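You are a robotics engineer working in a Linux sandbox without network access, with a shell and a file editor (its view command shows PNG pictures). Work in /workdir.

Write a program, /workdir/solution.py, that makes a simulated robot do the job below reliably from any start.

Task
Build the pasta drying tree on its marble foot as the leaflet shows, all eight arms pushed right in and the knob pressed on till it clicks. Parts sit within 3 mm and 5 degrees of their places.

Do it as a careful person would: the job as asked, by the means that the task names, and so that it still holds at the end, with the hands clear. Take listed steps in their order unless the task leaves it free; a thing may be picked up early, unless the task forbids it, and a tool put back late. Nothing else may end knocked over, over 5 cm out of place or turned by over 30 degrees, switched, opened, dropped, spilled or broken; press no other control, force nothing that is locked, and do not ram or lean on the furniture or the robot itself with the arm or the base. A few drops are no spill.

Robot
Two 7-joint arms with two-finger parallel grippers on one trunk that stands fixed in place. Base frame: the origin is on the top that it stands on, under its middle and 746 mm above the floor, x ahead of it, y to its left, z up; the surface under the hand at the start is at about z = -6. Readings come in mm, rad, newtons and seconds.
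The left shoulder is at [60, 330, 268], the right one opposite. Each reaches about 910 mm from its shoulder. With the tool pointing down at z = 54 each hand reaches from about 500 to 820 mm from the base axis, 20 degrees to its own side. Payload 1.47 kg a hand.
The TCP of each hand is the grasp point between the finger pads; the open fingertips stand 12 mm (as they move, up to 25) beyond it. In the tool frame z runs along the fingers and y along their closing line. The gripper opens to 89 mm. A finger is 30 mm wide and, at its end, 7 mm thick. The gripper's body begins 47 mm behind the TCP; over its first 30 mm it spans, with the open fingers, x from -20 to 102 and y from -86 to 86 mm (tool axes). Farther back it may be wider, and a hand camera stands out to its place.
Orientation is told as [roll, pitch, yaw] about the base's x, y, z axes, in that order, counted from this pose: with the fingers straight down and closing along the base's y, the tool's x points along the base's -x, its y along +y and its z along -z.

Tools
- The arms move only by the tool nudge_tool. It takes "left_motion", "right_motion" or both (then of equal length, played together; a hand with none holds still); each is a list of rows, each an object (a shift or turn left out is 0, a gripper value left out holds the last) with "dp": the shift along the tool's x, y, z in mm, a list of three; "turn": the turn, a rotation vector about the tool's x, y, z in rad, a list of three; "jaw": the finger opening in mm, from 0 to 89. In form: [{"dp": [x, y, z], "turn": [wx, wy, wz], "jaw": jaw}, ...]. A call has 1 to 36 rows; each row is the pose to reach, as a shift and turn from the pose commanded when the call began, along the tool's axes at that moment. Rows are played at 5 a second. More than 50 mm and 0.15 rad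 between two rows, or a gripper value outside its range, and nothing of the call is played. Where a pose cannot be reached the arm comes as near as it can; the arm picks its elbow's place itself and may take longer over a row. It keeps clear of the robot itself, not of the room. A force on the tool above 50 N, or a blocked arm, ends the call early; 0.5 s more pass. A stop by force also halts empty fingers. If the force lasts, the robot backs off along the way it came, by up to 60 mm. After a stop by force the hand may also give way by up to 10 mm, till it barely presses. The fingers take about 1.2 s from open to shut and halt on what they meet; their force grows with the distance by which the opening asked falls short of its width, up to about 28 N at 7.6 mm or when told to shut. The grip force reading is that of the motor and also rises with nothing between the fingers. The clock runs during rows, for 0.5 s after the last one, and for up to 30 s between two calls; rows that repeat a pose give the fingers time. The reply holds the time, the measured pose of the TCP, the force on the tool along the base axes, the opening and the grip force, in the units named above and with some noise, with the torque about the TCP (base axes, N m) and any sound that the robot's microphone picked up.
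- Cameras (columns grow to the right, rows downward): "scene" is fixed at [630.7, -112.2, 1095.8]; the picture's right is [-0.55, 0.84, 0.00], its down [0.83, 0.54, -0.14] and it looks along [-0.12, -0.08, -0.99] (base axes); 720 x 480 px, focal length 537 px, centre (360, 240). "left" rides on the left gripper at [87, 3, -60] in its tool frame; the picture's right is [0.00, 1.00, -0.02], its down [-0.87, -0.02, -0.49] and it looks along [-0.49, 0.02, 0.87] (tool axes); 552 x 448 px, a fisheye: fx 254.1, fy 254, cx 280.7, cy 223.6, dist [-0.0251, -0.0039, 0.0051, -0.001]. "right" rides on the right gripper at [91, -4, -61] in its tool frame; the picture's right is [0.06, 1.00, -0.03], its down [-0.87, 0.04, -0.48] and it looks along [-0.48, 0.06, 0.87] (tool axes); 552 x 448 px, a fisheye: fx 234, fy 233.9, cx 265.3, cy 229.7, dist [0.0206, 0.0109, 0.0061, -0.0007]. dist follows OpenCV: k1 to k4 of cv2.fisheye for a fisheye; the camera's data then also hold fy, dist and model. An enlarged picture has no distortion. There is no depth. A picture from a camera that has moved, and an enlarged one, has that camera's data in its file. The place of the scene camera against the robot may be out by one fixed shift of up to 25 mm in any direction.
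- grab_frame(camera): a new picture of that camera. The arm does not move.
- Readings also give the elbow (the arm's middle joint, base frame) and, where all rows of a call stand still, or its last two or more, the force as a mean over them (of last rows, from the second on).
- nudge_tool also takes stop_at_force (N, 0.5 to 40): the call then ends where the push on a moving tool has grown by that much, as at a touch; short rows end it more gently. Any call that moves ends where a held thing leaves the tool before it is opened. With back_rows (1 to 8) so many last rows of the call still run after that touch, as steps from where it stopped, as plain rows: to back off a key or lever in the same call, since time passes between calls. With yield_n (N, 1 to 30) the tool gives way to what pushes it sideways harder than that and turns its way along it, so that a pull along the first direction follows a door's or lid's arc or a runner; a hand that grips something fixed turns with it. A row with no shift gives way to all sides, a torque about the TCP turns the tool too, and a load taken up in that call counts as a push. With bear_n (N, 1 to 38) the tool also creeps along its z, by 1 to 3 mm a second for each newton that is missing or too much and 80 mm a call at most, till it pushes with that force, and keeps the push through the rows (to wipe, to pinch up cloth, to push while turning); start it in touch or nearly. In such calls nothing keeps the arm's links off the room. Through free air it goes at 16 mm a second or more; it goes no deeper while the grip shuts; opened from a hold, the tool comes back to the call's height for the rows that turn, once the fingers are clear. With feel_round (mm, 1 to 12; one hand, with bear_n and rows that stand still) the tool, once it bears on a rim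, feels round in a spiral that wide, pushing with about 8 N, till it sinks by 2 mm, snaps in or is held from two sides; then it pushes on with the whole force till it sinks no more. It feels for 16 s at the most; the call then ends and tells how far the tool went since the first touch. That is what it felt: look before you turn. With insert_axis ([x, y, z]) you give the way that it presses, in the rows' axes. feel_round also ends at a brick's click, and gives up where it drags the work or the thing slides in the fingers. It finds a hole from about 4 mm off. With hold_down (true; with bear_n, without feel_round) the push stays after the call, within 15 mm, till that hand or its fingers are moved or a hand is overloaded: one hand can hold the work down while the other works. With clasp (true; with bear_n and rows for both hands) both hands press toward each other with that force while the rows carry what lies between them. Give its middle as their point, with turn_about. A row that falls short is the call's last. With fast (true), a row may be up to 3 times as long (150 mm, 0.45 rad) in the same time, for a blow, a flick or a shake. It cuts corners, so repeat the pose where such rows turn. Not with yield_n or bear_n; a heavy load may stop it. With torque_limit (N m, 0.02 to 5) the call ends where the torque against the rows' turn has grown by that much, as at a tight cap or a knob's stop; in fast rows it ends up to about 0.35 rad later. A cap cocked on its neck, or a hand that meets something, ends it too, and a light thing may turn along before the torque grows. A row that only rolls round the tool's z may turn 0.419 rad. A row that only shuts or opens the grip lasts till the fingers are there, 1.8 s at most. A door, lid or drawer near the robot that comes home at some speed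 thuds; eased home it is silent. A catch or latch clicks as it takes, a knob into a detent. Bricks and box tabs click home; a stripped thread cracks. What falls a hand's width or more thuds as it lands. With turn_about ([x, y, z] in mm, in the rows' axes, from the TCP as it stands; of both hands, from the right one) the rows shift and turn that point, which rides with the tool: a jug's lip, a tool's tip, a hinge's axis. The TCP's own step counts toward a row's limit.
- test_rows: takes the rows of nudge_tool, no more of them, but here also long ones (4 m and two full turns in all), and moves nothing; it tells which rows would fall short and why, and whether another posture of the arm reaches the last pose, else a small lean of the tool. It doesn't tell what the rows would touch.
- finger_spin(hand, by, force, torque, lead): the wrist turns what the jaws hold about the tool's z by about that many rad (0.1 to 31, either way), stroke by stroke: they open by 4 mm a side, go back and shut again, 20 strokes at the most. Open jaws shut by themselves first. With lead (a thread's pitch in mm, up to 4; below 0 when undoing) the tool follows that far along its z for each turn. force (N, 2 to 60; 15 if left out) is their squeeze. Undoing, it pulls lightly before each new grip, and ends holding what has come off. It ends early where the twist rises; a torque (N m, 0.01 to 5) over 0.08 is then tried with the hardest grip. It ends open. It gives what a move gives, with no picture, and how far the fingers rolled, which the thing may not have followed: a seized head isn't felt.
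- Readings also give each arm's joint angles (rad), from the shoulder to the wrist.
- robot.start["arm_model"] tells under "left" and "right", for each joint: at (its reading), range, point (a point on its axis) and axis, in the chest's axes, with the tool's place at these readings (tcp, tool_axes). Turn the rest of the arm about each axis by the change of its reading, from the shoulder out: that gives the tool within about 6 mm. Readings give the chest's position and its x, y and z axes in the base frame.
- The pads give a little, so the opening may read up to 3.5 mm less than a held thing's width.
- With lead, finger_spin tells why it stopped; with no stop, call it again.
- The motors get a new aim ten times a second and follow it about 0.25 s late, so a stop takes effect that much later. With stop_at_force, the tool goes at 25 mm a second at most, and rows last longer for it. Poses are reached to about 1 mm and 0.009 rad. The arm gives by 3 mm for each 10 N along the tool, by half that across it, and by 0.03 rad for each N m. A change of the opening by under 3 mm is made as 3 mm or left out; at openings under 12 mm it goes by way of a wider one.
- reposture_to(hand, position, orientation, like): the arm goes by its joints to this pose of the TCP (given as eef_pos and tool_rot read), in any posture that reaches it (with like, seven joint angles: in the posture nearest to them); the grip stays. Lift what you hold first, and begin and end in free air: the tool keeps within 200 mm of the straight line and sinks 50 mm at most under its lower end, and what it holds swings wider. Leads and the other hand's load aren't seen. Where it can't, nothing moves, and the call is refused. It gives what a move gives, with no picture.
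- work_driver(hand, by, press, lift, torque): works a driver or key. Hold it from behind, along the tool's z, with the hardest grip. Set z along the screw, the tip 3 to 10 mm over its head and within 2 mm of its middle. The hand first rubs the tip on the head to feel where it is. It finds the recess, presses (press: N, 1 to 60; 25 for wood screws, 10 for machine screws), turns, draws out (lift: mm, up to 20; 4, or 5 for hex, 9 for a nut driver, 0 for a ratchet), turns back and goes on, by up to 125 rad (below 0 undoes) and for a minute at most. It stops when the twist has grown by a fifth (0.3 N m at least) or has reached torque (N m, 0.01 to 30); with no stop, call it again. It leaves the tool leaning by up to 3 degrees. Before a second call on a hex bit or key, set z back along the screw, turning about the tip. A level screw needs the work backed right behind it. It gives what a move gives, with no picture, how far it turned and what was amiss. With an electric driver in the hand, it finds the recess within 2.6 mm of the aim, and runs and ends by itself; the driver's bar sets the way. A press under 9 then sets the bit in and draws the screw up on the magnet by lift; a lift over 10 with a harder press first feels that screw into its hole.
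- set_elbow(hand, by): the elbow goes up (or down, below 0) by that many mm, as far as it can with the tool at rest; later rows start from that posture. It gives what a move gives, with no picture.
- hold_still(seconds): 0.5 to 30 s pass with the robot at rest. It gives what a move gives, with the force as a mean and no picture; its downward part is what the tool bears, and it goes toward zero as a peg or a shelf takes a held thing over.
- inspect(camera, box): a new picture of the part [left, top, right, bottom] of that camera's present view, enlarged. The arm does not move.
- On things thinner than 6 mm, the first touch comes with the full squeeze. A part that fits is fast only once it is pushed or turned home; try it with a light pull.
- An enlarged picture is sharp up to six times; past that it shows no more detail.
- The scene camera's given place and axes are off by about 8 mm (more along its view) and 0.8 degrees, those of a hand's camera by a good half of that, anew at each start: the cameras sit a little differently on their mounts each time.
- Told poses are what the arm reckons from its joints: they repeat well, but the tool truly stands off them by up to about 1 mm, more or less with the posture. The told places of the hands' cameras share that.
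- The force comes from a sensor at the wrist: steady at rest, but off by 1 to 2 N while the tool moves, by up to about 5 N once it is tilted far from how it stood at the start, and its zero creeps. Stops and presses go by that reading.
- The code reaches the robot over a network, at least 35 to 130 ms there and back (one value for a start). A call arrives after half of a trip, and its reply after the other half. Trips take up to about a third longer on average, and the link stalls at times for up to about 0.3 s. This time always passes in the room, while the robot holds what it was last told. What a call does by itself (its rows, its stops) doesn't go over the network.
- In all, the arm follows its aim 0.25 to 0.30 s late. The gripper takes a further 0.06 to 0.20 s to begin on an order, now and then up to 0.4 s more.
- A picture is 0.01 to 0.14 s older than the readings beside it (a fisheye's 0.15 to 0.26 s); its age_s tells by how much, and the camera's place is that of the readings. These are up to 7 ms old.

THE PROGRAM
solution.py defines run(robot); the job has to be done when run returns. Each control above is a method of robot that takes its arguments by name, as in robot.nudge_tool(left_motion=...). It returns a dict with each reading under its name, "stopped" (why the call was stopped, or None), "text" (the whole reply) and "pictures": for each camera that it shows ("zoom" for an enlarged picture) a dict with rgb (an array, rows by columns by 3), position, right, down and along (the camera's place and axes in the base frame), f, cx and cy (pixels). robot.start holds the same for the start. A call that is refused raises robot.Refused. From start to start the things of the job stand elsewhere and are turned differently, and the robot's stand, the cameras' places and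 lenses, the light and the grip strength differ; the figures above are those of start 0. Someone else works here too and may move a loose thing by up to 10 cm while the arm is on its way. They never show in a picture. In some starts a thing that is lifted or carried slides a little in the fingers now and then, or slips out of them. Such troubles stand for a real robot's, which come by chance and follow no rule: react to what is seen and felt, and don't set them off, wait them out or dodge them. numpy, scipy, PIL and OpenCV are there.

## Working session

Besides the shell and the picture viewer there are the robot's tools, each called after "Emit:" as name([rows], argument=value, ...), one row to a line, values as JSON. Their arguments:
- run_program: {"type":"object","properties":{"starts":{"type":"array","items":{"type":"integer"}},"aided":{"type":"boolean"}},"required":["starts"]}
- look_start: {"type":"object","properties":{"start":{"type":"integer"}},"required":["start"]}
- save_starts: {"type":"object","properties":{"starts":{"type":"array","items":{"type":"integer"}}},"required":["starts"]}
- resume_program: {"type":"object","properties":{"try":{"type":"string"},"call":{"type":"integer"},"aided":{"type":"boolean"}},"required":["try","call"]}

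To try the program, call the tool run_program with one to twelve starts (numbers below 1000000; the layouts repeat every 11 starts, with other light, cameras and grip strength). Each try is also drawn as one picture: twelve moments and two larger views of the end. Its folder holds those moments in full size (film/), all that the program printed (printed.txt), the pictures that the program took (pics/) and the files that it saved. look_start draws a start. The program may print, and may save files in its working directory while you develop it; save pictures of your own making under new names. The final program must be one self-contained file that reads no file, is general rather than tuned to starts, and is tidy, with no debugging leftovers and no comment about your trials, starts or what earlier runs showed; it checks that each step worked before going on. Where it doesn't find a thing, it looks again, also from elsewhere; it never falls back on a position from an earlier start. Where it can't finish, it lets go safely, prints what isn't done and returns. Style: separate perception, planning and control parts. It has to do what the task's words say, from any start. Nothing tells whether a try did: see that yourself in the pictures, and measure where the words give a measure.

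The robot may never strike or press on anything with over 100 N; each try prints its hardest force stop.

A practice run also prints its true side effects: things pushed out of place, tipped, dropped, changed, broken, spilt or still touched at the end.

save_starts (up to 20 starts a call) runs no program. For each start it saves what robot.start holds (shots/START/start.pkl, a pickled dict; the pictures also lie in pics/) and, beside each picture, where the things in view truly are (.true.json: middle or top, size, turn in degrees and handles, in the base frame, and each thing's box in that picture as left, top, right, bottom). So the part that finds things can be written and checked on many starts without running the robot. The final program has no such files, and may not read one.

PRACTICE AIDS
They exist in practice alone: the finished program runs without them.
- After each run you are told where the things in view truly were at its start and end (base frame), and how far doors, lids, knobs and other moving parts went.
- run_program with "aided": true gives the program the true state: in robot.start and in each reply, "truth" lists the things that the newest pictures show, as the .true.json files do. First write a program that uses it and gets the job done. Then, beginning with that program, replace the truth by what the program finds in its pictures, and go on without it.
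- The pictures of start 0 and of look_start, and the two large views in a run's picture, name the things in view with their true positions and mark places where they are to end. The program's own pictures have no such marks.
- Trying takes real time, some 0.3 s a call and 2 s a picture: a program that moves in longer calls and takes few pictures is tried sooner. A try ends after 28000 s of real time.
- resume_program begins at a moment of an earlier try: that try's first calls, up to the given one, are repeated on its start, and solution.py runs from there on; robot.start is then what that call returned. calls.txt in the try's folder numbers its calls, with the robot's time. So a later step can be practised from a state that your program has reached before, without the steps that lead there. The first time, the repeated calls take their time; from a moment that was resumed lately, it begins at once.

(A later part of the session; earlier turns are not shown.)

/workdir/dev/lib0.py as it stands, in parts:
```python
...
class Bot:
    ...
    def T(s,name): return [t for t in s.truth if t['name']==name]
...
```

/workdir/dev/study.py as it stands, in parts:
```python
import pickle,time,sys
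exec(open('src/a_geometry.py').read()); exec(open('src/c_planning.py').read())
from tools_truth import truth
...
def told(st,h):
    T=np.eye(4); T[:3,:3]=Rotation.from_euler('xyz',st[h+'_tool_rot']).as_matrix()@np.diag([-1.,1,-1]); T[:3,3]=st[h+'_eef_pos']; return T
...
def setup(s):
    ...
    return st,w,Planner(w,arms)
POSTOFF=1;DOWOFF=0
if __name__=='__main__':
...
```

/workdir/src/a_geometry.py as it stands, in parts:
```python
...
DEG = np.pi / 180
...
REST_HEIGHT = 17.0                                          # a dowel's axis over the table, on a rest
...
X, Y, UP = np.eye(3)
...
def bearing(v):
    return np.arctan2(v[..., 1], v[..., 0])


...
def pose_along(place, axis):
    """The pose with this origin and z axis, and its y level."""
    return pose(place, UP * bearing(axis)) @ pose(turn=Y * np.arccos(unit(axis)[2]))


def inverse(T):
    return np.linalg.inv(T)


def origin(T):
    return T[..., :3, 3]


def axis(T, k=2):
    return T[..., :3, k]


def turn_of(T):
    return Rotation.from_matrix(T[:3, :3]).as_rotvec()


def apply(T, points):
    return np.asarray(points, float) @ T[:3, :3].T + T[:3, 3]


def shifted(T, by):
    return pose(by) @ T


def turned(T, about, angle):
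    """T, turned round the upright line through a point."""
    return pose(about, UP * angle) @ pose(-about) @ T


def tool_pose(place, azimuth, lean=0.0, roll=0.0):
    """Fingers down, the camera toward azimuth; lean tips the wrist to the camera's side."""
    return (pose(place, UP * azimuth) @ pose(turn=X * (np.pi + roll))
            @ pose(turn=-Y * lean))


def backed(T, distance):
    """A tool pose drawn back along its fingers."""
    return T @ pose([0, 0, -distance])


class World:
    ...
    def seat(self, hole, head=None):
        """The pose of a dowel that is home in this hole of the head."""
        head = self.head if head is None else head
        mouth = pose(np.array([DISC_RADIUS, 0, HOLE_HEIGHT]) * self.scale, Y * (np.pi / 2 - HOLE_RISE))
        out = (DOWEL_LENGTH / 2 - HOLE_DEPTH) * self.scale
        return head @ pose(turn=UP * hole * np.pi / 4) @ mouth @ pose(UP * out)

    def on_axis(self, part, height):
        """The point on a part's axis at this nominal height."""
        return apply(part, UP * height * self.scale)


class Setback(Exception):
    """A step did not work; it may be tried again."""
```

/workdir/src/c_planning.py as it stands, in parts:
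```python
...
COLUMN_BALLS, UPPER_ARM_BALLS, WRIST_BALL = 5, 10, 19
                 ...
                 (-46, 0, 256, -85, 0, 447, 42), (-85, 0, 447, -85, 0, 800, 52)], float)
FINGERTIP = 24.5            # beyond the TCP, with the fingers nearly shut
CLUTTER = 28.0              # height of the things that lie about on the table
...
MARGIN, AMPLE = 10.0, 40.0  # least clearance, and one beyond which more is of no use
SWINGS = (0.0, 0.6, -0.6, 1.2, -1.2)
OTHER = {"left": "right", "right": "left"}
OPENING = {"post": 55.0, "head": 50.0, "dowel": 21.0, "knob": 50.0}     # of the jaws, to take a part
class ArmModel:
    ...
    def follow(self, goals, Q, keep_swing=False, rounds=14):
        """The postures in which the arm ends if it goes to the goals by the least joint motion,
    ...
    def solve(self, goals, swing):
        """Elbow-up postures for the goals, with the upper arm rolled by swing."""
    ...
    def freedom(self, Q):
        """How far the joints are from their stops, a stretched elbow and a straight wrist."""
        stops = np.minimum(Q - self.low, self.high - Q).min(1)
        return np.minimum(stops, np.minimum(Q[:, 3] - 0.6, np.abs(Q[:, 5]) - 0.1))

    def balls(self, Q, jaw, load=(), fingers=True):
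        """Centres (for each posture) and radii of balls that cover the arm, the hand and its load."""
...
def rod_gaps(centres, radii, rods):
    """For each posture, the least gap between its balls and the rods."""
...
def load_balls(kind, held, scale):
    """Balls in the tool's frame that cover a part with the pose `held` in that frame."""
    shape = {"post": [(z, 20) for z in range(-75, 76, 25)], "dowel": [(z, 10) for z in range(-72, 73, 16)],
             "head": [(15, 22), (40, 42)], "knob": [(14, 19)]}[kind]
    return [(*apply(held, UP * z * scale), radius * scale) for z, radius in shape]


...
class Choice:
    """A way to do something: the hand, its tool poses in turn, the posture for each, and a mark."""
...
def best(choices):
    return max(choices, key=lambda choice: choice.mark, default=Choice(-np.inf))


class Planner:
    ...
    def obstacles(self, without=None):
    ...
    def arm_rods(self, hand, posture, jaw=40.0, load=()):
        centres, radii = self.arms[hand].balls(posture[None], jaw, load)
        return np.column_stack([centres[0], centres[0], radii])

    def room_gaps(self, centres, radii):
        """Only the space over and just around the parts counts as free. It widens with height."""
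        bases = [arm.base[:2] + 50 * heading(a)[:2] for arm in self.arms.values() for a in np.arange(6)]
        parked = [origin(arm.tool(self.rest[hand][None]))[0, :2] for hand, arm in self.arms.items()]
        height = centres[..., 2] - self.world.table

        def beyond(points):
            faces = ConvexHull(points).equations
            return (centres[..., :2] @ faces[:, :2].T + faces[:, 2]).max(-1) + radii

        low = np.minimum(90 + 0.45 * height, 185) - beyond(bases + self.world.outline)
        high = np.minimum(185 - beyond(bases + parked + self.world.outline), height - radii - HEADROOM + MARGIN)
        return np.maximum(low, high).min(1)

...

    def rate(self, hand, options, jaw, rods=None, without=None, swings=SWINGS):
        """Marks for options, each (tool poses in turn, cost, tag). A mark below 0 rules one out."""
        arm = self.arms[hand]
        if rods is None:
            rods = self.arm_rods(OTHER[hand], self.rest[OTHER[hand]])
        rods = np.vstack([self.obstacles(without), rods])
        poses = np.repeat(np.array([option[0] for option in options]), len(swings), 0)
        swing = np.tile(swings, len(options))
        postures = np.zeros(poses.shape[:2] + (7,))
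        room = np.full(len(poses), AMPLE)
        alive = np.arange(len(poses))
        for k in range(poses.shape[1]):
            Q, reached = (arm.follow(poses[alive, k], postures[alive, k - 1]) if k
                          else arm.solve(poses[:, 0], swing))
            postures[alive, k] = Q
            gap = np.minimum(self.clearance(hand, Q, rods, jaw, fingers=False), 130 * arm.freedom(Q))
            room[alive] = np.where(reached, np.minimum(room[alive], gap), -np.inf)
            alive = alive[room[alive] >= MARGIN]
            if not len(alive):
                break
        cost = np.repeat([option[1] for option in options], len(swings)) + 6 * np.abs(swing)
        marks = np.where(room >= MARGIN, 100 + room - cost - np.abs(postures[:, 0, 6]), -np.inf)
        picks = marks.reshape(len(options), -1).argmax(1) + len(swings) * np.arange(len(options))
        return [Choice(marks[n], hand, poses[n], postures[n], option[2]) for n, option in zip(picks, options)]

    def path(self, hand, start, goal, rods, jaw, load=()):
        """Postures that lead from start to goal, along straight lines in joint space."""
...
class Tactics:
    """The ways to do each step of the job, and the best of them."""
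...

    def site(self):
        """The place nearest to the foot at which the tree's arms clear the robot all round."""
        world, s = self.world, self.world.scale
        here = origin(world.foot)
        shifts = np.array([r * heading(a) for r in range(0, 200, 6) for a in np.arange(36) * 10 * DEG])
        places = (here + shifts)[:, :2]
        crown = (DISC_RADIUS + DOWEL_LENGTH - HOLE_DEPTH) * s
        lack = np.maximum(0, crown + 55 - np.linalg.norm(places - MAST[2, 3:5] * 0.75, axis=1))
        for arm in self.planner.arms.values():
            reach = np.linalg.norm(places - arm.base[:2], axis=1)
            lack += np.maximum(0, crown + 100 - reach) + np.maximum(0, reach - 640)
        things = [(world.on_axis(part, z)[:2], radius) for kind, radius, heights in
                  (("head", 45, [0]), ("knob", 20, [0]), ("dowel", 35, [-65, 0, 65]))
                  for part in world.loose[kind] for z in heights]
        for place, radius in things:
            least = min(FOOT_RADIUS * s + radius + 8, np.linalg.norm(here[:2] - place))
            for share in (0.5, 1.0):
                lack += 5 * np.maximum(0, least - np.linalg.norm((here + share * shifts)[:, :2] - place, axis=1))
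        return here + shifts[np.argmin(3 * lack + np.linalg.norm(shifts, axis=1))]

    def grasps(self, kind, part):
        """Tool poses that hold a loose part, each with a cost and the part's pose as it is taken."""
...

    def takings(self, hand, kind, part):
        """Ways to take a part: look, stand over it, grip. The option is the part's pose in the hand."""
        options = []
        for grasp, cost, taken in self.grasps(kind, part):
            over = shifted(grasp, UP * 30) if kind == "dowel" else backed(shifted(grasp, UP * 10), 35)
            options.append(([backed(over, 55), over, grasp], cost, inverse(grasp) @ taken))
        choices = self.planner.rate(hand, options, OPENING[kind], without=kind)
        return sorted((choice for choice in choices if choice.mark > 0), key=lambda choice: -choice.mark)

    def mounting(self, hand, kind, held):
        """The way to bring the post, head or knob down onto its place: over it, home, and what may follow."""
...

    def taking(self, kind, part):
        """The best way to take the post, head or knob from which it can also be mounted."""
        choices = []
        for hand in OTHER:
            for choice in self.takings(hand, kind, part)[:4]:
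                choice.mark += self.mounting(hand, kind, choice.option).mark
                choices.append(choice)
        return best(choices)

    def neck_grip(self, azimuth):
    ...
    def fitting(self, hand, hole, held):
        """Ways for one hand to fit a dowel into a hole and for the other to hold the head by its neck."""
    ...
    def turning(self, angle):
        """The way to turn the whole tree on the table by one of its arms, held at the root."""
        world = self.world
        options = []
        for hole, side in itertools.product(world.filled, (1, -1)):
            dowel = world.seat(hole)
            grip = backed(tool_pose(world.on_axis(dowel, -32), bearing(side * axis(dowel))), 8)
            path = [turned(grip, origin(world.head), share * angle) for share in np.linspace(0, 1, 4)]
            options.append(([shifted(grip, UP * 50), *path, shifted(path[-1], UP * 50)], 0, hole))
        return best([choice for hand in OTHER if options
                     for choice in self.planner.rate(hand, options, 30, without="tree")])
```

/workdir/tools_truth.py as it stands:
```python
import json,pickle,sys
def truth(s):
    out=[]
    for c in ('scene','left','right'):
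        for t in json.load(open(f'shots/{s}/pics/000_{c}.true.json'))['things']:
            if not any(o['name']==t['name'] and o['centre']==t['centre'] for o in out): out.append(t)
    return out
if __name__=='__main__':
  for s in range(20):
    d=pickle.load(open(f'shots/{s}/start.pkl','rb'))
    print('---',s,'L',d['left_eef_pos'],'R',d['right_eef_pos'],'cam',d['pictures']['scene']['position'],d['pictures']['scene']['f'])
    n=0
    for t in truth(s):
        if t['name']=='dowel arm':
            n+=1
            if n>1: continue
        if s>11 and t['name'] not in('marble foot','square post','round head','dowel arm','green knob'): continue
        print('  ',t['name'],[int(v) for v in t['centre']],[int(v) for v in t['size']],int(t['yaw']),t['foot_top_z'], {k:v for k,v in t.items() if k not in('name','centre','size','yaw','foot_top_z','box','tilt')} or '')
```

View /workdir/pics/a.png

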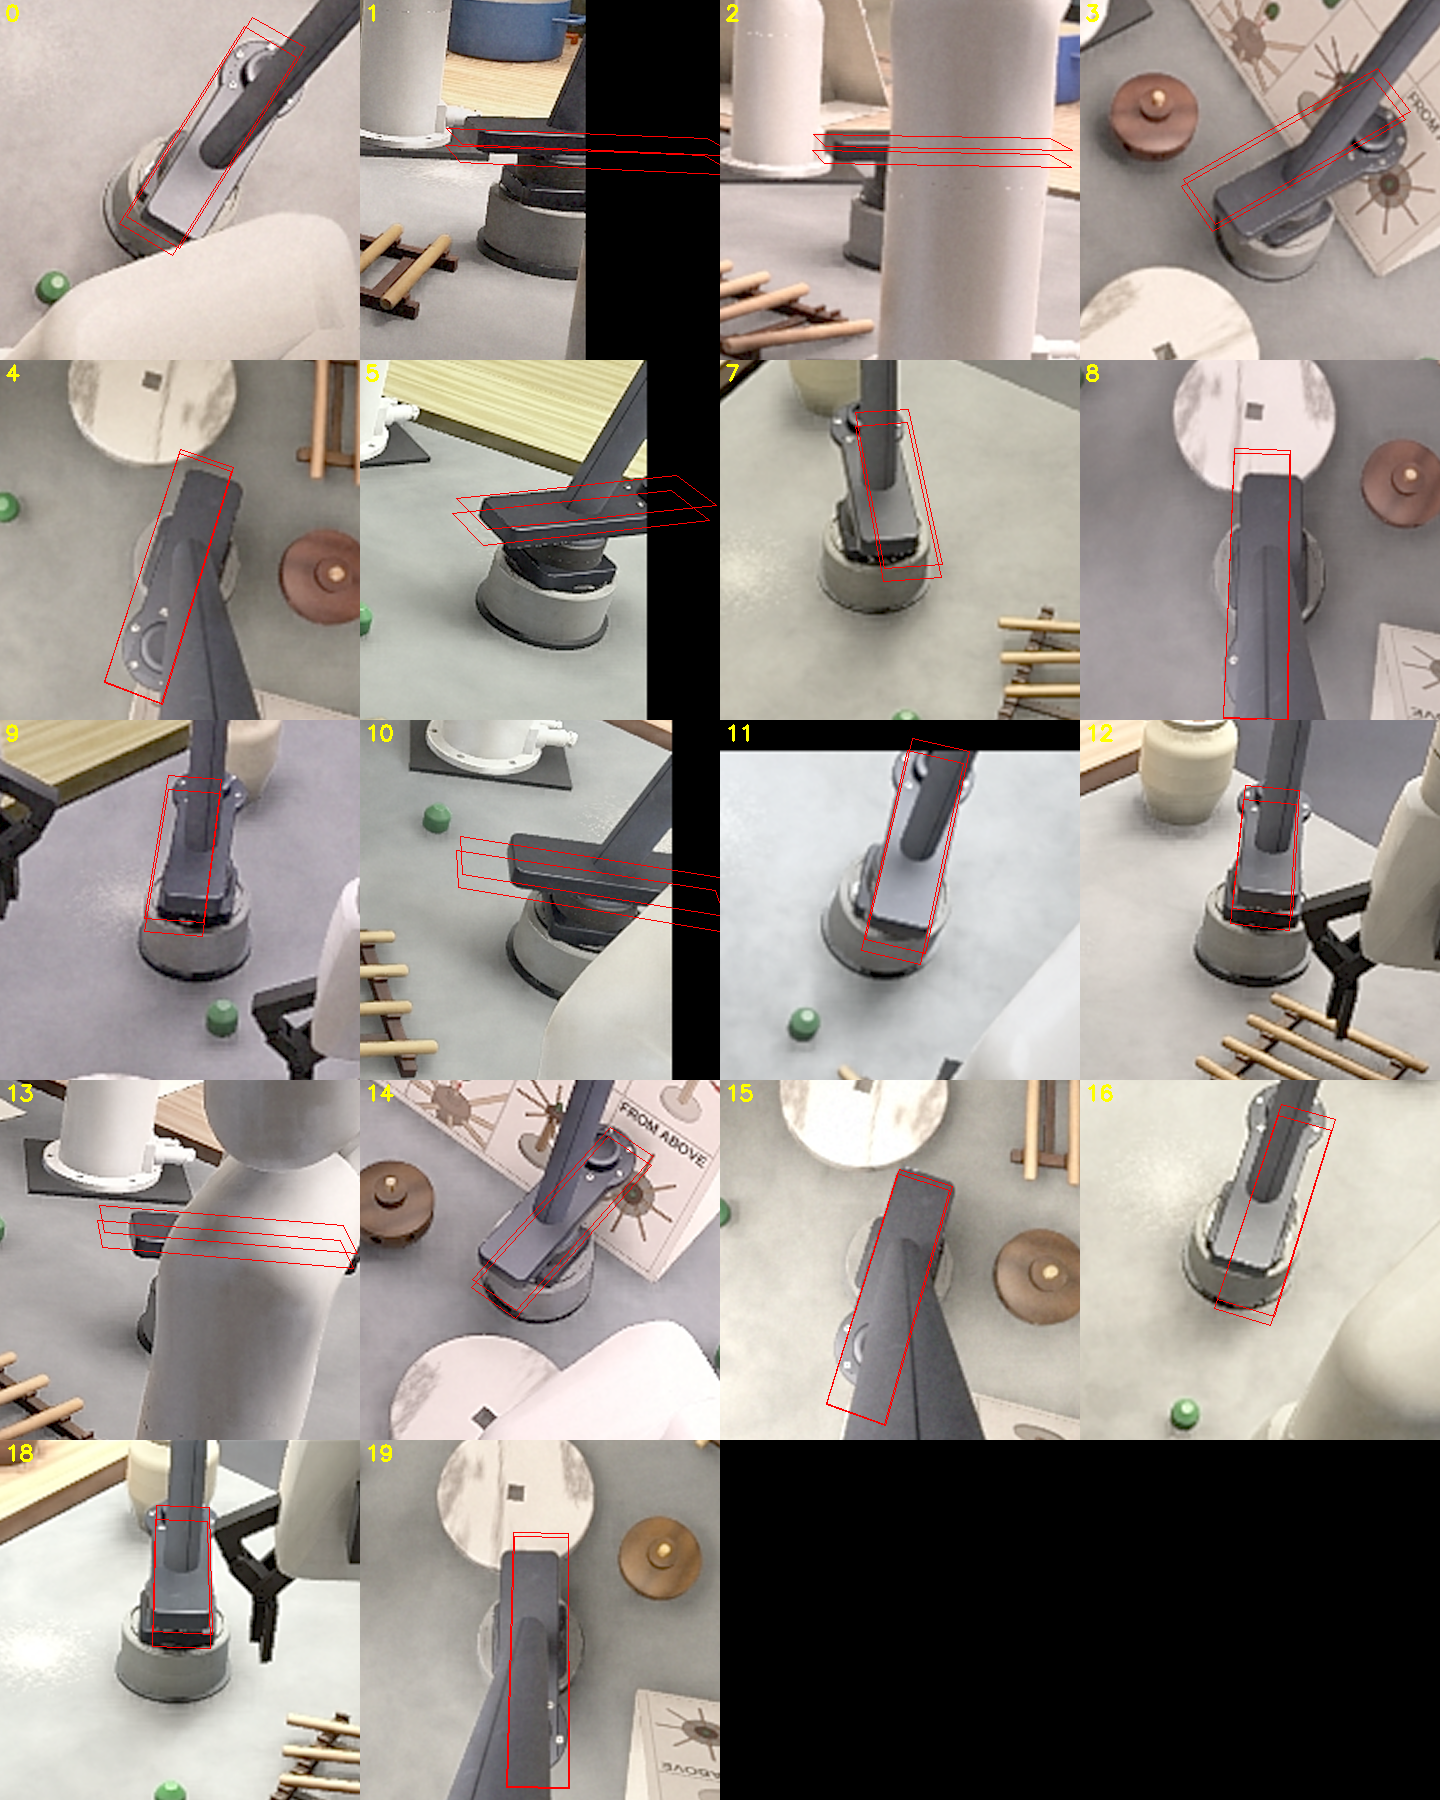

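```bash
cd /workdir; python3 - <<'EOF'
s=open('src/c_planning.py').read()
a=s.index("MAST = "); b=s.index("FINGERTIP")
s=s[:a]+'''MAST = np.array([(0, 0, 0, 0, 0, 50, 52), (-90, 0, 105, 52, 0, 105, 34), (-4, 0, 112, -46, 0, 256, 24),
                 (-46, 0, 256, -89, 0, 447, 26), (-89, 0, 447, -90, 0, 700, 28), (-80, 0, 740, -80, 0, 800, 70)], float)
'''+s[b:]
s=s.replace("90 + 0.45 * height","80 + 0.45 * height")
open('src/c_planning.py','w').write(s)
EOF
python3 dev/study2.py 0 1 2 3 4 5 6 7 8 9 10 | grep -v "^post\|work"
```

```text
== layout 0 foot [ 251. -212.] drag [41.57 24.  ] rest clear [array([76.]), array([72.78])]
head right take 140 mount 134 lean 0
knob [('l', 105, -50), ('l', 108, -20), ('l', 105, -50), ('l', 105, -50)]
== layout 1 foot [394. -92.] drag [0. 0.] rest clear [array([82.]), array([72.95])]
head right take 140 mount 140 lean 0
knob [('l', 87, -50), None, ('r', 89, -50), ('l', 99, -50)]
== layout 2 foot [366. -98.] drag [0. 0.] rest clear [array([76.]), array([72.89])]
head right take 140 mount 140 lean 0
knob [('l', 115, 20), ('l', 109, 20), ('l', 115, 20), ('l', 115, 20)]
== layout 3 foot [165.  62.] drag [36.  0.] rest clear [array([114.16]), array([73.28])]
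head left take 88 mount 140 lean 12
knob [('r', 116, 0), ('r', 113, -20), ('r', 113, -20), ('r', 113, -20)]
== layout 4 foot [171.  89.] drag [ 31.18 -18.  ] rest clear [array([110.26]), array([72.99])]
head left take 118 mount 140 lean 0
knob [('r', 101, -20), ('l', 93, -20), ('l', 97, -20), ('r', 113, -20)]
== layout 5 foot [ 325. -178.] drag [0. 0.] rest clear [array([76.]), array([72.83])]
head right take 140 mount 140 lean 0
knob [('r', 131, 20), ('l', 126, 0), ('l', 129, 0), ('r', 131, 20)]
== layout 6 foot [ 417. -119.] drag [0. 0.] rest clear [array([80.]), array([72.88])]
head right take 140 mount 140 lean 0
knob [('r', 124, 20), ('r', 131, 20), ('l', 126, 0), ('r', 125, -20)]
== layout 7 foot [431. -69.] drag [0. 0.] rest clear [array([70.]), array([73.07])]
head right take 140 mount 140 lean 0
knob [('r', 136, 0), ('l', 138, 0), ('r', 131, 20), ('r', 131, 20)]
== layout 8 foot [158.  18.] drag [42.  0.] rest clear [array([116.38]), array([72.74])]
head left take 113 mount 140 lean 0
knob [('r', 112, 20), ('r', 127, 20), ('r', 127, 20), ('r', 113, 20)]
== layout 9 foot [295. -41.] drag [0. 0.] rest clear [array([116.63]), array([72.62])]
head right take 140 mount 140 lean 0
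knob [None, None, ('r', 100, 20), ('r', 104, 20)]
== layout 10 foot [ 349. -126.] drag [0. 0.] rest clear [array([76.]), array([73.49])]
head right take 133 mount 140 lean 0
knob [('l', 109, 20), ('r', 110, -20), ('r', 110, -20), ('l', 109, 20)]
```

```bash
cd /workdir; cat > src/d_control.py <<'EOF'

# ======================================================================================
# Control
# ======================================================================================

FINGERS_DOWN = np.diag([-1.0, 1.0, -1.0])
HOP = np.array([0.8, 0.8, 0.8, 0.8, 1.2, 1.2, 2.2])     # most that each joint moves in one call


class Rig:
    """The robot's controls. Keeps the last readings and the pose that each hand was last told."""

    def __init__(self, robot):
        self.robot, self.reading = robot, robot.start
        self.offset = {hand: np.zeros(3) for hand in OTHER}     # from where a hand reads to where it is
        self.aim = {hand: self.pose(hand) for hand in OTHER}

    def call(self, control, **arguments):
        try:
            reply = getattr(self.robot, control)(**arguments)
        except self.robot.Refused as refusal:
            raise Setback(f"{control} was refused: {refusal}") from refusal
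        if "left_eef_pos" in reply:
            self.reading = reply
        return reply

    def pose(self, hand):
        out = pose(self.reading[f"{hand}_eef_pos"] + self.offset[hand])
        out[:3, :3] = Rotation.from_euler("xyz", self.reading[f"{hand}_tool_rot"]).as_matrix() @ FINGERS_DOWN
        return out

    def posture(self, hand):
        return np.array(self.reading[f"{hand}_joint angles"], float)

    def opening(self, hand):
        return self.reading[f"{hand}_opening"]

    def force(self, hand):
        return np.array(self.reading.get(f"{hand}_mean force", self.reading[f"{hand}_wrist_force"]), float)

    def moment(self, hand):
        return np.array(self.reading[f"{hand}_moment"], float)

    def heard(self, *sounds):
        return any(sound in self.reading["text"].partition("heard")[2] for sound in sounds)

    def row(self, hand, goal):
        change = inverse(self.aim[hand]) @ goal
        return {"dp": origin(change).tolist(), "turn": turn_of(change).tolist()}

    def move(self, hand, *goals, step=25.0, jaw=None, guard=None, free=True):
        """Takes a hand through the goals in straight lines, by step mm a row, and lets it settle.
        With guard it stops at that force. Tells whether it got there."""
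        rows, last = [], self.aim[hand]
        for goal in goals:
            change = inverse(last) @ goal
            shift, turn = origin(change), turn_of(change)
            count = int(max(np.linalg.norm(shift) / step, np.linalg.norm(turn) / min(0.13, step / 60))) + 1
            count = min(count, 34 // len(goals))
            rows += [self.row(hand, last @ pose(shift * k / count, turn * k / count)) for k in range(1, count + 1)]
            last = goal
        rows += [rows[-1]] * 2
        if jaw is not None:
            rows = [dict(row, jaw=float(jaw)) for row in rows]
        guarded = {"stop_at_force": guard} if guard else {}
        stopped = self.call("nudge_tool", **{f"{hand}_motion": rows}, **guarded)["stopped"]
        self.aim[hand] = last
        short = np.linalg.norm(origin(self.pose(hand)) - origin(last))
        if stopped or (free and short > 1.2):
            self.aim[hand] = self.pose(hand)
        return not stopped and not (free and short > 4)

    def reach(self, hand, *goals, **manner):
        """A move that has to get there."""
        if not self.move(hand, *goals, **manner):
            raise Setback(f"the {hand} hand was held up ({self.reading['stopped']})")

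    def move_both(self, shifts, count=3):
        rows = {f"{hand}_motion": [self.row(hand, shifted(self.aim[hand], shift * min(1, k / count)))
                                   for k in range(1, count + 3)] for hand, shift in shifts.items()}
        stopped = self.call("nudge_tool", **rows)["stopped"]
        for hand, shift in shifts.items():
            self.aim[hand] = self.pose(hand) if stopped else shifted(self.aim[hand], shift)
        return not stopped

    def grip(self, hand, jaw):
        self.call("nudge_tool", **{f"{hand}_motion": [{"jaw": float(jaw)}] * 3})
        return self.opening(hand)

    def travel(self, hand, arm, postures):
        """Takes an arm through the postures along straight lines in joint space."""
        for goal in postures:
            start = self.posture(hand)
            hops = int(np.abs((goal - start) / HOP).max()) + 1
            for posture in np.linspace(start, goal, hops + 1)[1:]:
                tool = arm.tool(posture[None])[0]
                angles = Rotation.from_matrix(tool[:3, :3] @ FINGERS_DOWN).as_euler("xyz")
                stopped = self.call("reposture_to", hand=hand, position=origin(tool).tolist(),
                                    orientation=angles.tolist(), like=posture.tolist())["stopped"]
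                self.aim[hand] = self.pose(hand) if stopped else shifted(tool, self.offset[hand])
                if stopped:
                    raise Setback(f"the {hand} arm was stopped ({stopped})")

    def picture(self, hand, box=None):
        if box is None:
            return self.call("grab_frame", camera=hand)["pictures"][hand]
        return self.call("inspect", camera=hand, box=box)["pictures"]["zoom"]

EOF
cat runs/012_start2/pics/130_zoom.json; echo; cat runs/012_start2/pics/129_right.json; grep -n "inspect" runs/012_start2/calls.txt | head -3; grep -h -o "stopped[^']*" runs/*/printed.txt | sort | uniq -c | sort -rn | head
```

```text
{"position": [457.7, -112.2, 292.4], "right": [-0.054, -0.9983, 0.018], "down": [-0.8964, 0.0564, 0.4398], "along": [-0.4401, 0.0076, -0.898], "f": 853.8, "cx": 623.6, "cy": 68.7, "age_s": 0.232}
{"position": [457.7, -112.2, 292.4], "right": [-0.054, -0.9983, 0.018], "down": [-0.8964, 0.0564, 0.4398], "along": [-0.4401, 0.0076, -0.898], "f": 233.3, "cx": 273.6, "cy": 224.6, "fy": 233.2, "dist": [0.0147, 0.0241, 0.002, -0.0016], "model": "fisheye", "age_s": 0.222}17:17 24.9 s inspect
18:18 25.1 s inspect
30:30 34.7 s inspect
      4 stopped
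      1 stopped in row 3 (left hand): the force on the tool changed by as much as was asked; the commanded pose now lies on the row
      1 stopped in row 13 (right hand): the force on the tool changed by as much as was asked; the commanded pose now lies on the row
      1 stopped in row 11 (left hand): the force on the tool changed by as much as was asked; the commanded pose now lies on the row
      1 stopped in row 10 (left hand): the force on the tool changed by as much as was asked; the commanded pose now lies on the row
```

```bash
cd /workdir; python3 - <<'EOF'
s=open('src/c_planning.py').read()
s=s.replace('''    def takings(self, hand, kind, part):
        """Ways to take a part: look, stand over it, grip. The option is the part's pose in the hand."""
        options = []
        for grasp, cost, taken in self.grasps(kind, part):
            over = shifted(grasp, UP * 30) if kind == "dowel" else backed(shifted(grasp, UP * 10), 35)
            options.append(([backed(over, 55), over, grasp], cost, inverse(grasp) @ taken))
''','''    @staticmethod
    def approach(kind, grasp):
        """Tool poses to look at a part, to stand over it and to grip it."""
        over = shifted(grasp, UP * 24) if kind == "dowel" else backed(shifted(grasp, UP * 10), 28)
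        return [backed(over, 60), over, grasp]

    def takings(self, hand, kind, part):
        """Ways to take a part, the best first. The option of each is the part's pose in the hand."""
        options = [(self.approach(kind, grasp), cost, inverse(grasp) @ taken)
                   for grasp, cost, taken in self.grasps(kind, part)]
''')
s=s.replace('''    def site(self):''','''    def vantages(self, hand, target, distance, leans=(-30,), rolls=(0,)):
        """Ways to aim a hand's camera at a point, the best first."""
        camera = self.planner.arms[hand].camera
        options = []
        for azimuth, lean, roll in itertools.product(range(0, 360, 30), leans, rolls):
            tool = tool_pose(target, azimuth * DEG, lean * DEG, roll * DEG)
            options.append(([tool @ pose(-apply(camera, UP * distance))], 0, None))
        choices = self.planner.rate(hand, options, 70, swings=SWINGS[:3], fingers=True)
        return sorted((choice for choice in choices if choice.mark > 0), key=lambda choice: -choice.mark)

    def calibration_tour(self, hand):
        """Looks at the foot with the hand turned in as different ways as the arm easily allows."""
        for distance in (210, 250, 300):
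            choices = self.vantages(hand, origin(self.world.foot), distance, (-45, -25, 5), (-22, 0, 22))
            choices = [choice for choice in choices if choice.mark > choices[0].mark - 15
                       and np.abs(choice.postures[0] - choices[0].postures[0]).max() < 1.7]
            if len(choices) >= 12:
                break
        tour = choices[:1]
        while 0 < len(tour) < min(5, len(choices)):
            tour.append(max(choices, key=lambda choice: min(
                np.linalg.norm(turn_of(inverse(choice.poses[0]) @ other.poses[0]) * [1, 1, 0.6]) for other in tour)))
        return sorted(tour, key=lambda choice: choice.postures[0, 6])

    def site(self):''')
s=s.replace("def rate(self, hand, options, jaw, rods=None, without=None, swings=SWINGS):","def rate(self, hand, options, jaw, rods=None, without=None, swings=SWINGS, fingers=False):")
s=s.replace("jaw, fingers=False), 130","jaw, fingers=fingers), 130")
s=s.replace("world.on_axis(dowel, -32)","world.on_axis(dowel, -22)").replace("rate(hand, options, 30, without","rate(hand, options, 36, without")
s+='''
    def open_holes(self):
        """The holes whose turn it is: first those along the post's faces, then those between."""
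        empty = [hole for hole in range(8) if hole not in self.world.filled]
        return [hole for hole in empty if hole % 2 == 0] or empty

    def next_arm(self):
        """How far to turn the tree first, and which dowel to take then with which hand."""
        world, head = self.world, self.world.head
        dowels = sorted(world.loose["dowel"], key=lambda dowel: np.linalg.norm((origin(dowel) - origin(head))[:2]))
        grasp, _, taken = self.grasps("dowel", pose_along(UP * (world.table + REST_HEIGHT), X))[0]
        plans, fits = [(0, None)], {}
        for steps in sorted(range(-9, 10), key=abs):
            angle = steps * 15 * DEG
            cost = 12 + abs(steps) if steps else 0
            if 220 + AMPLE - cost < plans[-1][0] or (steps and self.turning(angle).mark < 0):
                continue
            world.head = turned(head, origin(head), angle)
            for hand in OTHER:
                for hole in self.open_holes():
                    key = (hand, (3 * hole + steps) % 24)
                    if key not in fits:
                        fits[key] = min(120, self.fitting(hand, hole, inverse(grasp) @ taken)[0].mark)
                fit = max(fits[hand, (3 * hole + steps) % 24] for hole in self.open_holes())
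                for rank, dowel in enumerate(dowels):
                    if fit + 100 + AMPLE - cost - 4 * rank > plans[-1][0]:
                        mark = fit + self.taking("dowel", dowel, [hand]).mark - cost - 4 * rank
                        if mark > plans[-1][0]:
                            plans.append((mark, (angle, hand, dowel)))
            world.head = head
        if len(plans) == 1:
            raise Setback("no arm can be brought to a hole")
        return plans[-1][1]
'''
s=s.replace('''    def taking(self, kind, part):
        """The best way to take the post, head or knob from which it can also be mounted."""
        choices = []
        for hand in OTHER:
            for choice in self.takings(hand, kind, part)[:4]:
                choice.mark += self.mounting(hand, kind, choice.option).mark
                choices.append(choice)
        return best(choices)
''','''    def taking(self, kind, part, hands=tuple(OTHER)):
        """The best way to take a part from which it can also be put in its place."""
        choices = sorted((choice for hand in hands for choice in self.takings(hand, kind, part)),
                         key=lambda choice: -choice.mark)
        for least in (112, 0):
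            for choice in choices:
                if kind == "dowel":
                    sequel = best(self.fitting(choice.hand, hole, choice.option)[0] for hole in self.open_holes())
                else:
                    sequel = self.mounting(choice.hand, kind, choice.option)
                if sequel.mark > least:
                    return choice
        return Choice(-np.inf)
''')
open('src/c_planning.py','w').write(s)
EOF
cat > dev/study3.py <<'EOF'
exec(open('dev/study.py').read().split("if __name__")[0])
def lean(T): return int(round(np.degrees(np.arcsin(-T[2,0]))))
for s in map(int,sys.argv[1:]):
    t0=time.time(); st,w,pl=setup(s); tc=Tactics(w,pl)
    print('== layout',s,'tours',[len(tc.calibration_tour(h)) for h in OTHER])
    site=tc.site(); w.post_stands=True; w.foot[:3,3]=site; w.loose['head']=[]; w.head=w.foot@pose(UP*140*w.scale)
    while len(w.filled)<8:
        try: a,h,d=tc.next_arm()
        except Setback as e: print(e); break
        if a: w.head=turned(w.head,origin(w.head),a)
        c=tc.taking('dowel',d,[h]); fit,hold=max((tc.fitting(h,k,c.option) for k in tc.open_holes()),key=lambda p:p[0].mark)
        rods=pl.arm_rods(OTHER[h],pl.rest[OTHER[h]]); L=load_balls('dowel',c.option,w.scale)
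        def n(*a):
            try: return len(pl.path(*a))
            except Setback: return 'X'
        lift=pl.arms[h].follow(shifted(c.poses[2],UP*55)[None],c.postures[2:3])[0][0]
        ps=[n(h,pl.rest[h],c.postures[0],rods,60),n(h,lift,fit.postures[0],rods,11,L),n(OTHER[h],pl.rest[OTHER[h]],hold.postures[0],pl.arm_rods(h,fit.postures[0],11,L),50)]
        print('  turn %d %s d%d take %d lean %d hole %d az %d fit %d'%(round(a/DEG),h,np.linalg.norm((origin(d)-site)[:2]),c.mark,lean(c.poses[2]),fit.option,bearing(axis(w.seat(fit.option)))/DEG,fit.mark),ps)
        w.filled.add(fit.option); w.loose['dowel']=[x for x in w.loose['dowel'] if x is not d]
    print('time',round(time.time()-t0,1))
EOF
python3 dev/study3.py 0 1 2 3 4 5 6 7 8 9 10
```

```text
== layout 0 tours [5, 5]
  turn 0 left d173 take 138 lean 20 hole 0 az 47 fit 119 [2, 1, 1]
  turn -15 left d197 take 139 lean 20 hole 2 az 121 fit 120 [2, 1, 1]
  turn -90 left d225 take 139 lean 20 hole 4 az 121 fit 120 [2, 1, 1]
  turn -120 left d251 take 138 lean 20 hole 6 az 92 fit 120 [2, 2, 1]
  turn 0 left d258 take 135 lean 20 hole 5 az 47 fit 119 [2, 2, 1]
  turn 0 right d279 take 131 lean 27 hole 7 az 137 fit 113 [1, 2, 1]
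  turn -60 right d318 take 139 lean 20 hole 1 az 167 fit 108 [1, 2, 1]
  turn -90 right d358 take 139 lean 20 hole 3 az 167 fit 108 [1, 1, 1]
time 8.9
== layout 1 tours [5, 5]
  turn 0 right d194 take 139 lean 20 hole 6 az -102 fit 120 [2, 2, 1]
  turn 0 right d240 take 139 lean 20 hole 4 az 168 fit 116 [2, 1, 1]
  turn -60 right d280 take 139 lean 20 hole 0 az -72 fit 119 [2, 3, 1]
  turn -90 right d321 take 139 lean 20 hole 2 az -72 fit 119 [2, 3, 1]
  turn 0 right d307 take 134 lean 20 hole 7 az 153 fit 111 [1, 2, 1]
  turn 15 right d373 take 137 lean 20 hole 1 az -101 fit 120 [1, 2, 1]
  turn -60 right d407 take 137 lean 20 hole 3 az -71 fit 119 [1, 2, 1]
  turn -75 right d339 take 132 lean 20 hole 5 az -57 fit 114 [1, 1, 1]
time 13.7
== layout 2 tours [5, 5]
  turn 0 right d265 take 139 lean 20 hole 6 az -64 fit 116 [1, 2, 1]
  turn 60 right d255 take 134 lean 20 hole 4 az -94 fit 116 [1, 1, 1]
  turn 90 right d304 take 139 lean 20 hole 2 az -94 fit 116 [2, 2, 1]
  turn 90 right d343 take 139 lean 20 hole 0 az -94 fit 116 [2, 2, 1]
  turn -15 right d293 take 134 lean 20 hole 1 az -64 fit 116 [1, 2, 1]
  turn 60 right d345 take 138 lean 20 hole 7 az -94 fit 116 [1, 2, 1]
  turn 90 right d368 take 138 lean 20 hole 5 az -94 fit 116 [1, 2, 1]
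  turn 90 right d401 take 122 lean 20 hole 3 az -94 fit 116 [2, 2, 1]
time 17.0
== layout 3 tours [5, 5]
  turn 0 left d166 take 139 lean 20 hole 6 az -7 fit 129 [2, 1, 2]
  turn 30 right d210 take 139 lean 20 hole 4 az -67 fit 127 [2, 1, 1]
  turn 90 right d253 take 139 lean 20 hole 2 az -67 fit 127 [2, 1, 1]
  turn 15 right d297 take 139 lean 20 hole 0 az -142 fit 115 [2, 2, 1]
  turn 0 left d287 take 136 lean 20 hole 3 az -7 fit 129 [1, 3, 2]
  turn 0 left d318 take 136 lean 20 hole 7 az 172 fit 109 [1, 3, 1]
  turn -30 left d350 take 136 lean 20 hole 5 az 52 fit 128 [1, 1, 1]
  turn 120 left d384 take 136 lean 20 hole 1 az -7 fit 129 [1, 3, 2]
time 10.9
== layout 4 tours [5, 5]
no arm can be brought to a hole
time 0.1
== layout 5 tours [5, 5]
  turn 0 right d242 take 139 lean 20 hole 0 az -81 fit 108 [1, 1, 1]
  turn 0 left d313 take 139 lean 20 hole 4 az 99 fit 117 [1, 1, 1]
  turn -75 right d268 take 139 lean 20 hole 2 az -66 fit 116 [1, 1, 1]
  turn 0 left d352 take 139 lean 20 hole 6 az 114 fit 107 [1, 1, 1]
  turn 0 left d392 take 139 lean 20 hole 5 az 69 fit 117 [1, 1, 1]
  turn -45 right d298 take 139 lean 20 hole 3 az -65 fit 116 [1, 1, 1]
  turn 0 left d431 take 139 lean 20 hole 7 az 114 fit 107 [1, 1, 1]
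  turn 90 right d328 take 127 lean 20 hole 1 az -66 fit 116 [1, 1, 1]
time 6.7
== layout 6 tours [5, 5]
  turn 0 left d162 take 138 lean 20 hole 6 az 47 fit 125 [2, 1, 1]
  turn 0 left d189 take 139 lean 20 hole 0 az 138 fit 121 [2, 2, 1]
  turn 15 right d204 take 139 lean 20 hole 2 az -117 fit 126 [1, 1, 1]
  turn -90 right d225 take 139 lean 20 hole 4 az -117 fit 126 [2, 2, 1]
  turn 0 right d246 take 139 lean 20 hole 5 az -72 fit 125 [2, 2, 1]
  turn 0 left d262 take 139 lean 20 hole 1 az 107 fit 126 [2, 1, 1]
  turn 15 left d302 take 139 lean 20 hole 7 az 32 fit 125 [2, 3, 1]
  turn 30 right d288 take 129 lean 20 hole 3 az -117 fit 126 [1, 2, 1]
time 6.8
== layout 7 tours [5, 5]
  turn 0 right d161 take 139 lean 20 hole 2 az -108 fit 119 [1, 2, 1]
  turn 0 left d309 take 139 lean 20 hole 6 az 71 fit 118 [2, 1, 1]
  turn 0 right d197 take 126 lean 27 hole 0 az 162 fit 116 [1, 2, 1]
  turn -45 right d235 take 135 lean 20 hole 4 az -63 fit 118 [1, 1, 1]
  turn 0 left d340 take 139 lean 20 hole 7 az 71 fit 118 [2, 3, 1]
  turn -45 right d274 take 137 lean 20 hole 5 az -63 fit 118 [1, 1, 1]
  turn 0 left d372 take 125 lean 20 hole 1 az 117 fit 119 [2, 1, 1]
no arm can be brought to a hole
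time 10.2
== layout 8 tours [5, 5]
  turn 0 left d263 take 134 lean 20 hole 6 az -5 fit 125 [1, 1, 2]
  turn 30 right d288 take 135 lean 20 hole 4 az -65 fit 123 [2, 1, 1]
  turn 15 right d306 take 134 lean 20 hole 2 az -140 fit 123 [3, 2, 1]
  turn 0 right d335 take 138 lean 20 hole 0 az 130 fit 109 [2, 2, 1]
  turn 0 left d366 take 135 lean 20 hole 5 az -5 fit 125 [1, 1, 2]
  turn 30 right d318 take 130 lean 20 hole 3 az -65 fit 123 [1, 2, 1]
  turn -60 left d399 take 135 lean 20 hole 7 az 54 fit 124 [1, 1, 1]
  turn 75 right d351 take 117 lean 20 hole 1 az -140 fit 123 [2, 3, 1]
time 18.7
== layout 9 tours [5, 5]
  turn 0 left d229 take 139 lean 20 hole 6 az 41 fit 129 [1, 1, 1]
  turn 0 right d273 take 139 lean 20 hole 4 az -48 fit 129 [2, 2, 1]
  turn 30 left d317 take 131 lean 27 hole 0 az 162 fit 114 [1, 2, 1]
  turn 90 left d321 take 138 lean 20 hole 2 az -18 fit 127 [1, 1, 2]
  turn 0 right d393 take 134 lean 20 hole 1 az -63 fit 129 [1, 2, 1]
  turn 0 left d386 take 123 lean 20 hole 3 az 26 fit 129 [1, 1, 1]
  turn -15 right d432 take 136 lean 20 hole 7 az -168 fit 130 [1, 2, 1]
  turn -135 right d357 take 134 lean 20 hole 5 az -33 fit 109 [1, 1, 1]
time 12.4
== layout 10 tours [5, 5]
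  turn 0 left d209 take 139 lean 20 hole 6 az 71 fit 120 [2, 1, 1]
  turn 0 right d235 take 138 lean 20 hole 0 az 162 fit 116 [1, 2, 1]
  turn 60 left d248 take 139 lean 20 hole 4 az 41 fit 120 [2, 1, 1]
  turn -15 right d267 take 139 lean 20 hole 2 az -63 fit 120 [1, 1, 1]
  turn 0 left d285 take 139 lean 20 hole 5 az 71 fit 120 [2, 1, 1]
  turn 0 right d327 take 139 lean 20 hole 7 az 161 fit 116 [2, 1, 1]
  turn 15 right d205 take 129 lean 20 hole 1 az -93 fit 120 [1, 2, 1]
  turn -60 right d305 take 130 lean 20 hole 3 az -63 fit 120 [1, 2, 1]
time 8.1
```

```bash
cd /workdir; cat >> dev/study.py <<'EOF'
EOF
python3 - <<'EOF'
s=open('dev/study.py').read()
s=s.replace("POSTOFF=1;",'''def why(pl,hand,poses,jaw,without=None,swings=SWINGS,rods=None):
    arm=pl.arms[hand]; res=[]
    for sw in swings:
        worst=(99,'')
        for k,T in enumerate(poses):
            Q,ok=arm.follow(T[None],Q) if k else arm.solve(T[None],sw)
            if not ok[0]: worst=(-999,f'ik{k}'); break
            c,r=arm.balls(Q,jaw,(),False)
            own=(np.linalg.norm(c[0,WRIST_BALL:,None]-c[0,None,:UPPER_ARM_BALLS],axis=-1)-r[WRIST_BALL:,None]-r[:UPPER_ARM_BALLS]).min()
            t=[(own,'own'),(130*arm.freedom(Q)[0],'free%s'%Q[0].round(1))]
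            for b in range(COLUMN_BALLS,len(r)):
                cb,rb=c[:,b:b+1],r[b:b+1]
                t+=[(rod_gaps(cb,rb,pl.obstacles(without))[0],f'obst b{b}'),(rod_gaps(cb,rb,pl.arm_rods(OTHER[hand],pl.rest[OTHER[hand]]) if rods is None else rods)[0],f'arm b{b}'),(2*pl.room_gaps(cb,rb)[0]-10,f'room b{b}'),(10+15*(cb[0,0,2]-rb[0]-pl.world.table-CLUTTER),f'table b{b}')]
            m=min(t); worst=min(worst,(int(m[0]),m[1]+f'@{k} sw{sw}'))
        res.append(worst)
    return max(res)
POSTOFF=1;''')
open('dev/study.py','w').write(s)
EOF
cat > dev/study4.py <<'EOF'
exec(open('dev/study.py').read().split("if __name__")[0])
def lean(T): return int(round(np.degrees(np.arcsin(-T[2,0]))))
for s,kind,i in((7,'dowel',7),(2,'dowel',7),(8,'dowel',0),(3,'head',0)):
    st,w,pl=setup(s); tc=Tactics(w,pl); d=w.loose[kind][i]; print(s,kind,origin(d),axis(d))
    if kind=='dowel': w.loose['head']=[]
    for g,c,t in tc.grasps(kind,d):
        if kind=='head' and c: continue
        print('  ',int(bearing(axis(g,0))/DEG),lean(g),[why(pl,h,tc.approach(kind,g),OPENING[kind],kind) for h in OTHER])
EOF
python3 dev/study4.py
```

```text
7 dowel [107.  175.   13.1] [-0.1  -0.99  0.  ]
   -96 20 [(-8, 'obst b27@1 sw1.2'), (-11, 'obst b27@1 sw1.2')]
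   -96 27 [(-8, 'obst b27@1 sw1.2'), (-13, 'obst b27@0 sw0.0')]
   -96 13 [(-2, 'obst b27@1 sw0.6'), (-3, 'obst b27@1 sw1.2')]
   83 20 [(-999, 'ik1'), (-21, 'arm b22@2 sw1.2')]
   83 27 [(-1429, 'table b11@1 sw-0.6'), (-33, 'arm b22@1 sw1.2')]
   83 13 [(-999, 'ik1'), (-6, 'arm b27@0 sw1.2')]
2 dowel [138.  232.    9.8] [-0.82 -0.57  0.  ]
   -145 20 [(-80, 'room b12@1 sw0.6'), (15, 'arm b37@1 sw1.2')]
   -145 27 [(-7, 'own@2 sw0.6'), (19, 'arm b37@1 sw1.2')]
   -145 13 [(-198, 'room b12@1 sw0.6'), (12, 'arm b37@1 sw1.2')]
   34 20 [(-101, 'room b12@0 sw0.0'), (22, 'arm b32@1 sw1.2')]
   34 27 [(2, 'room b27@2 sw-0.6'), (1, 'room b27@2 sw1.2')]
   34 13 [(-186, 'room b12@0 sw0.0'), (18, 'arm b32@1 sw1.2')]
8 dowel [ 208. -333.    9.] [-0.81  0.59  0.  ]
   144 20 [(-44, 'arm b22@1 sw0.0'), (-999, 'ik1')]
   144 27 [(-74, 'arm b22@1 sw1.2'), (-999, 'ik1')]
   144 13 [(-14, 'arm b22@2 sw-1.2'), (-999, 'ik1')]
   -36 20 [(-999, 'ik0'), (29, 'own@2 sw1.2')]
   -36 27 [(-999, 'ik0'), (8, 'room b27@2 sw1.2')]
   -36 13 [(-999, 'ik0'), (8, 'free[-0.8 -0.6  0.8  3.1  0.7  0.8 -0.1]@2 sw0.6')]
3 head [  48. -147.   -9.] [0. 0. 1.]
   0 0 [(-9, 'arm b37@0 sw1.2'), (-17, 'room b9@0 sw-0.6')]
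   29 0 [(-8, 'arm b37@0 sw1.2'), (-17, 'room b9@0 sw-0.6')]
   59 0 [(1, 'arm b35@0 sw0.6'), (-17, 'room b9@0 sw-0.6')]
   90 0 [(-9, 'arm b25@0 sw1.2'), (-17, 'room b9@0 sw-0.6')]
   119 0 [(-8, 'arm b25@0 sw1.2'), (-17, 'room b9@0 sw-0.6')]
   150 0 [(1, 'arm b30@0 sw0.6'), (-17, 'room b9@0 sw-0.6')]
   180 0 [(-9, 'arm b32@0 sw1.2'), (-17, 'room b9@0 sw-0.6')]
   -149 0 [(-8, 'arm b32@0 sw1.2'), (-17, 'room b9@0 sw-0.6')]
   -120 0 [(-7, 'arm b27@0 sw1.2'), (-17, 'room b9@0 sw-0.6')]
   -90 0 [(-56, 'arm b27@0 sw1.2'), (-17, 'room b9@0 sw-0.6')]
   -59 0 [(-42, 'arm b27@0 sw1.2'), (-17, 'room b9@0 sw-0.6')]
   -30 0 [(0, 'arm b28@0 sw-0.6'), (-17, 'room b9@0 sw-0.6')]
```

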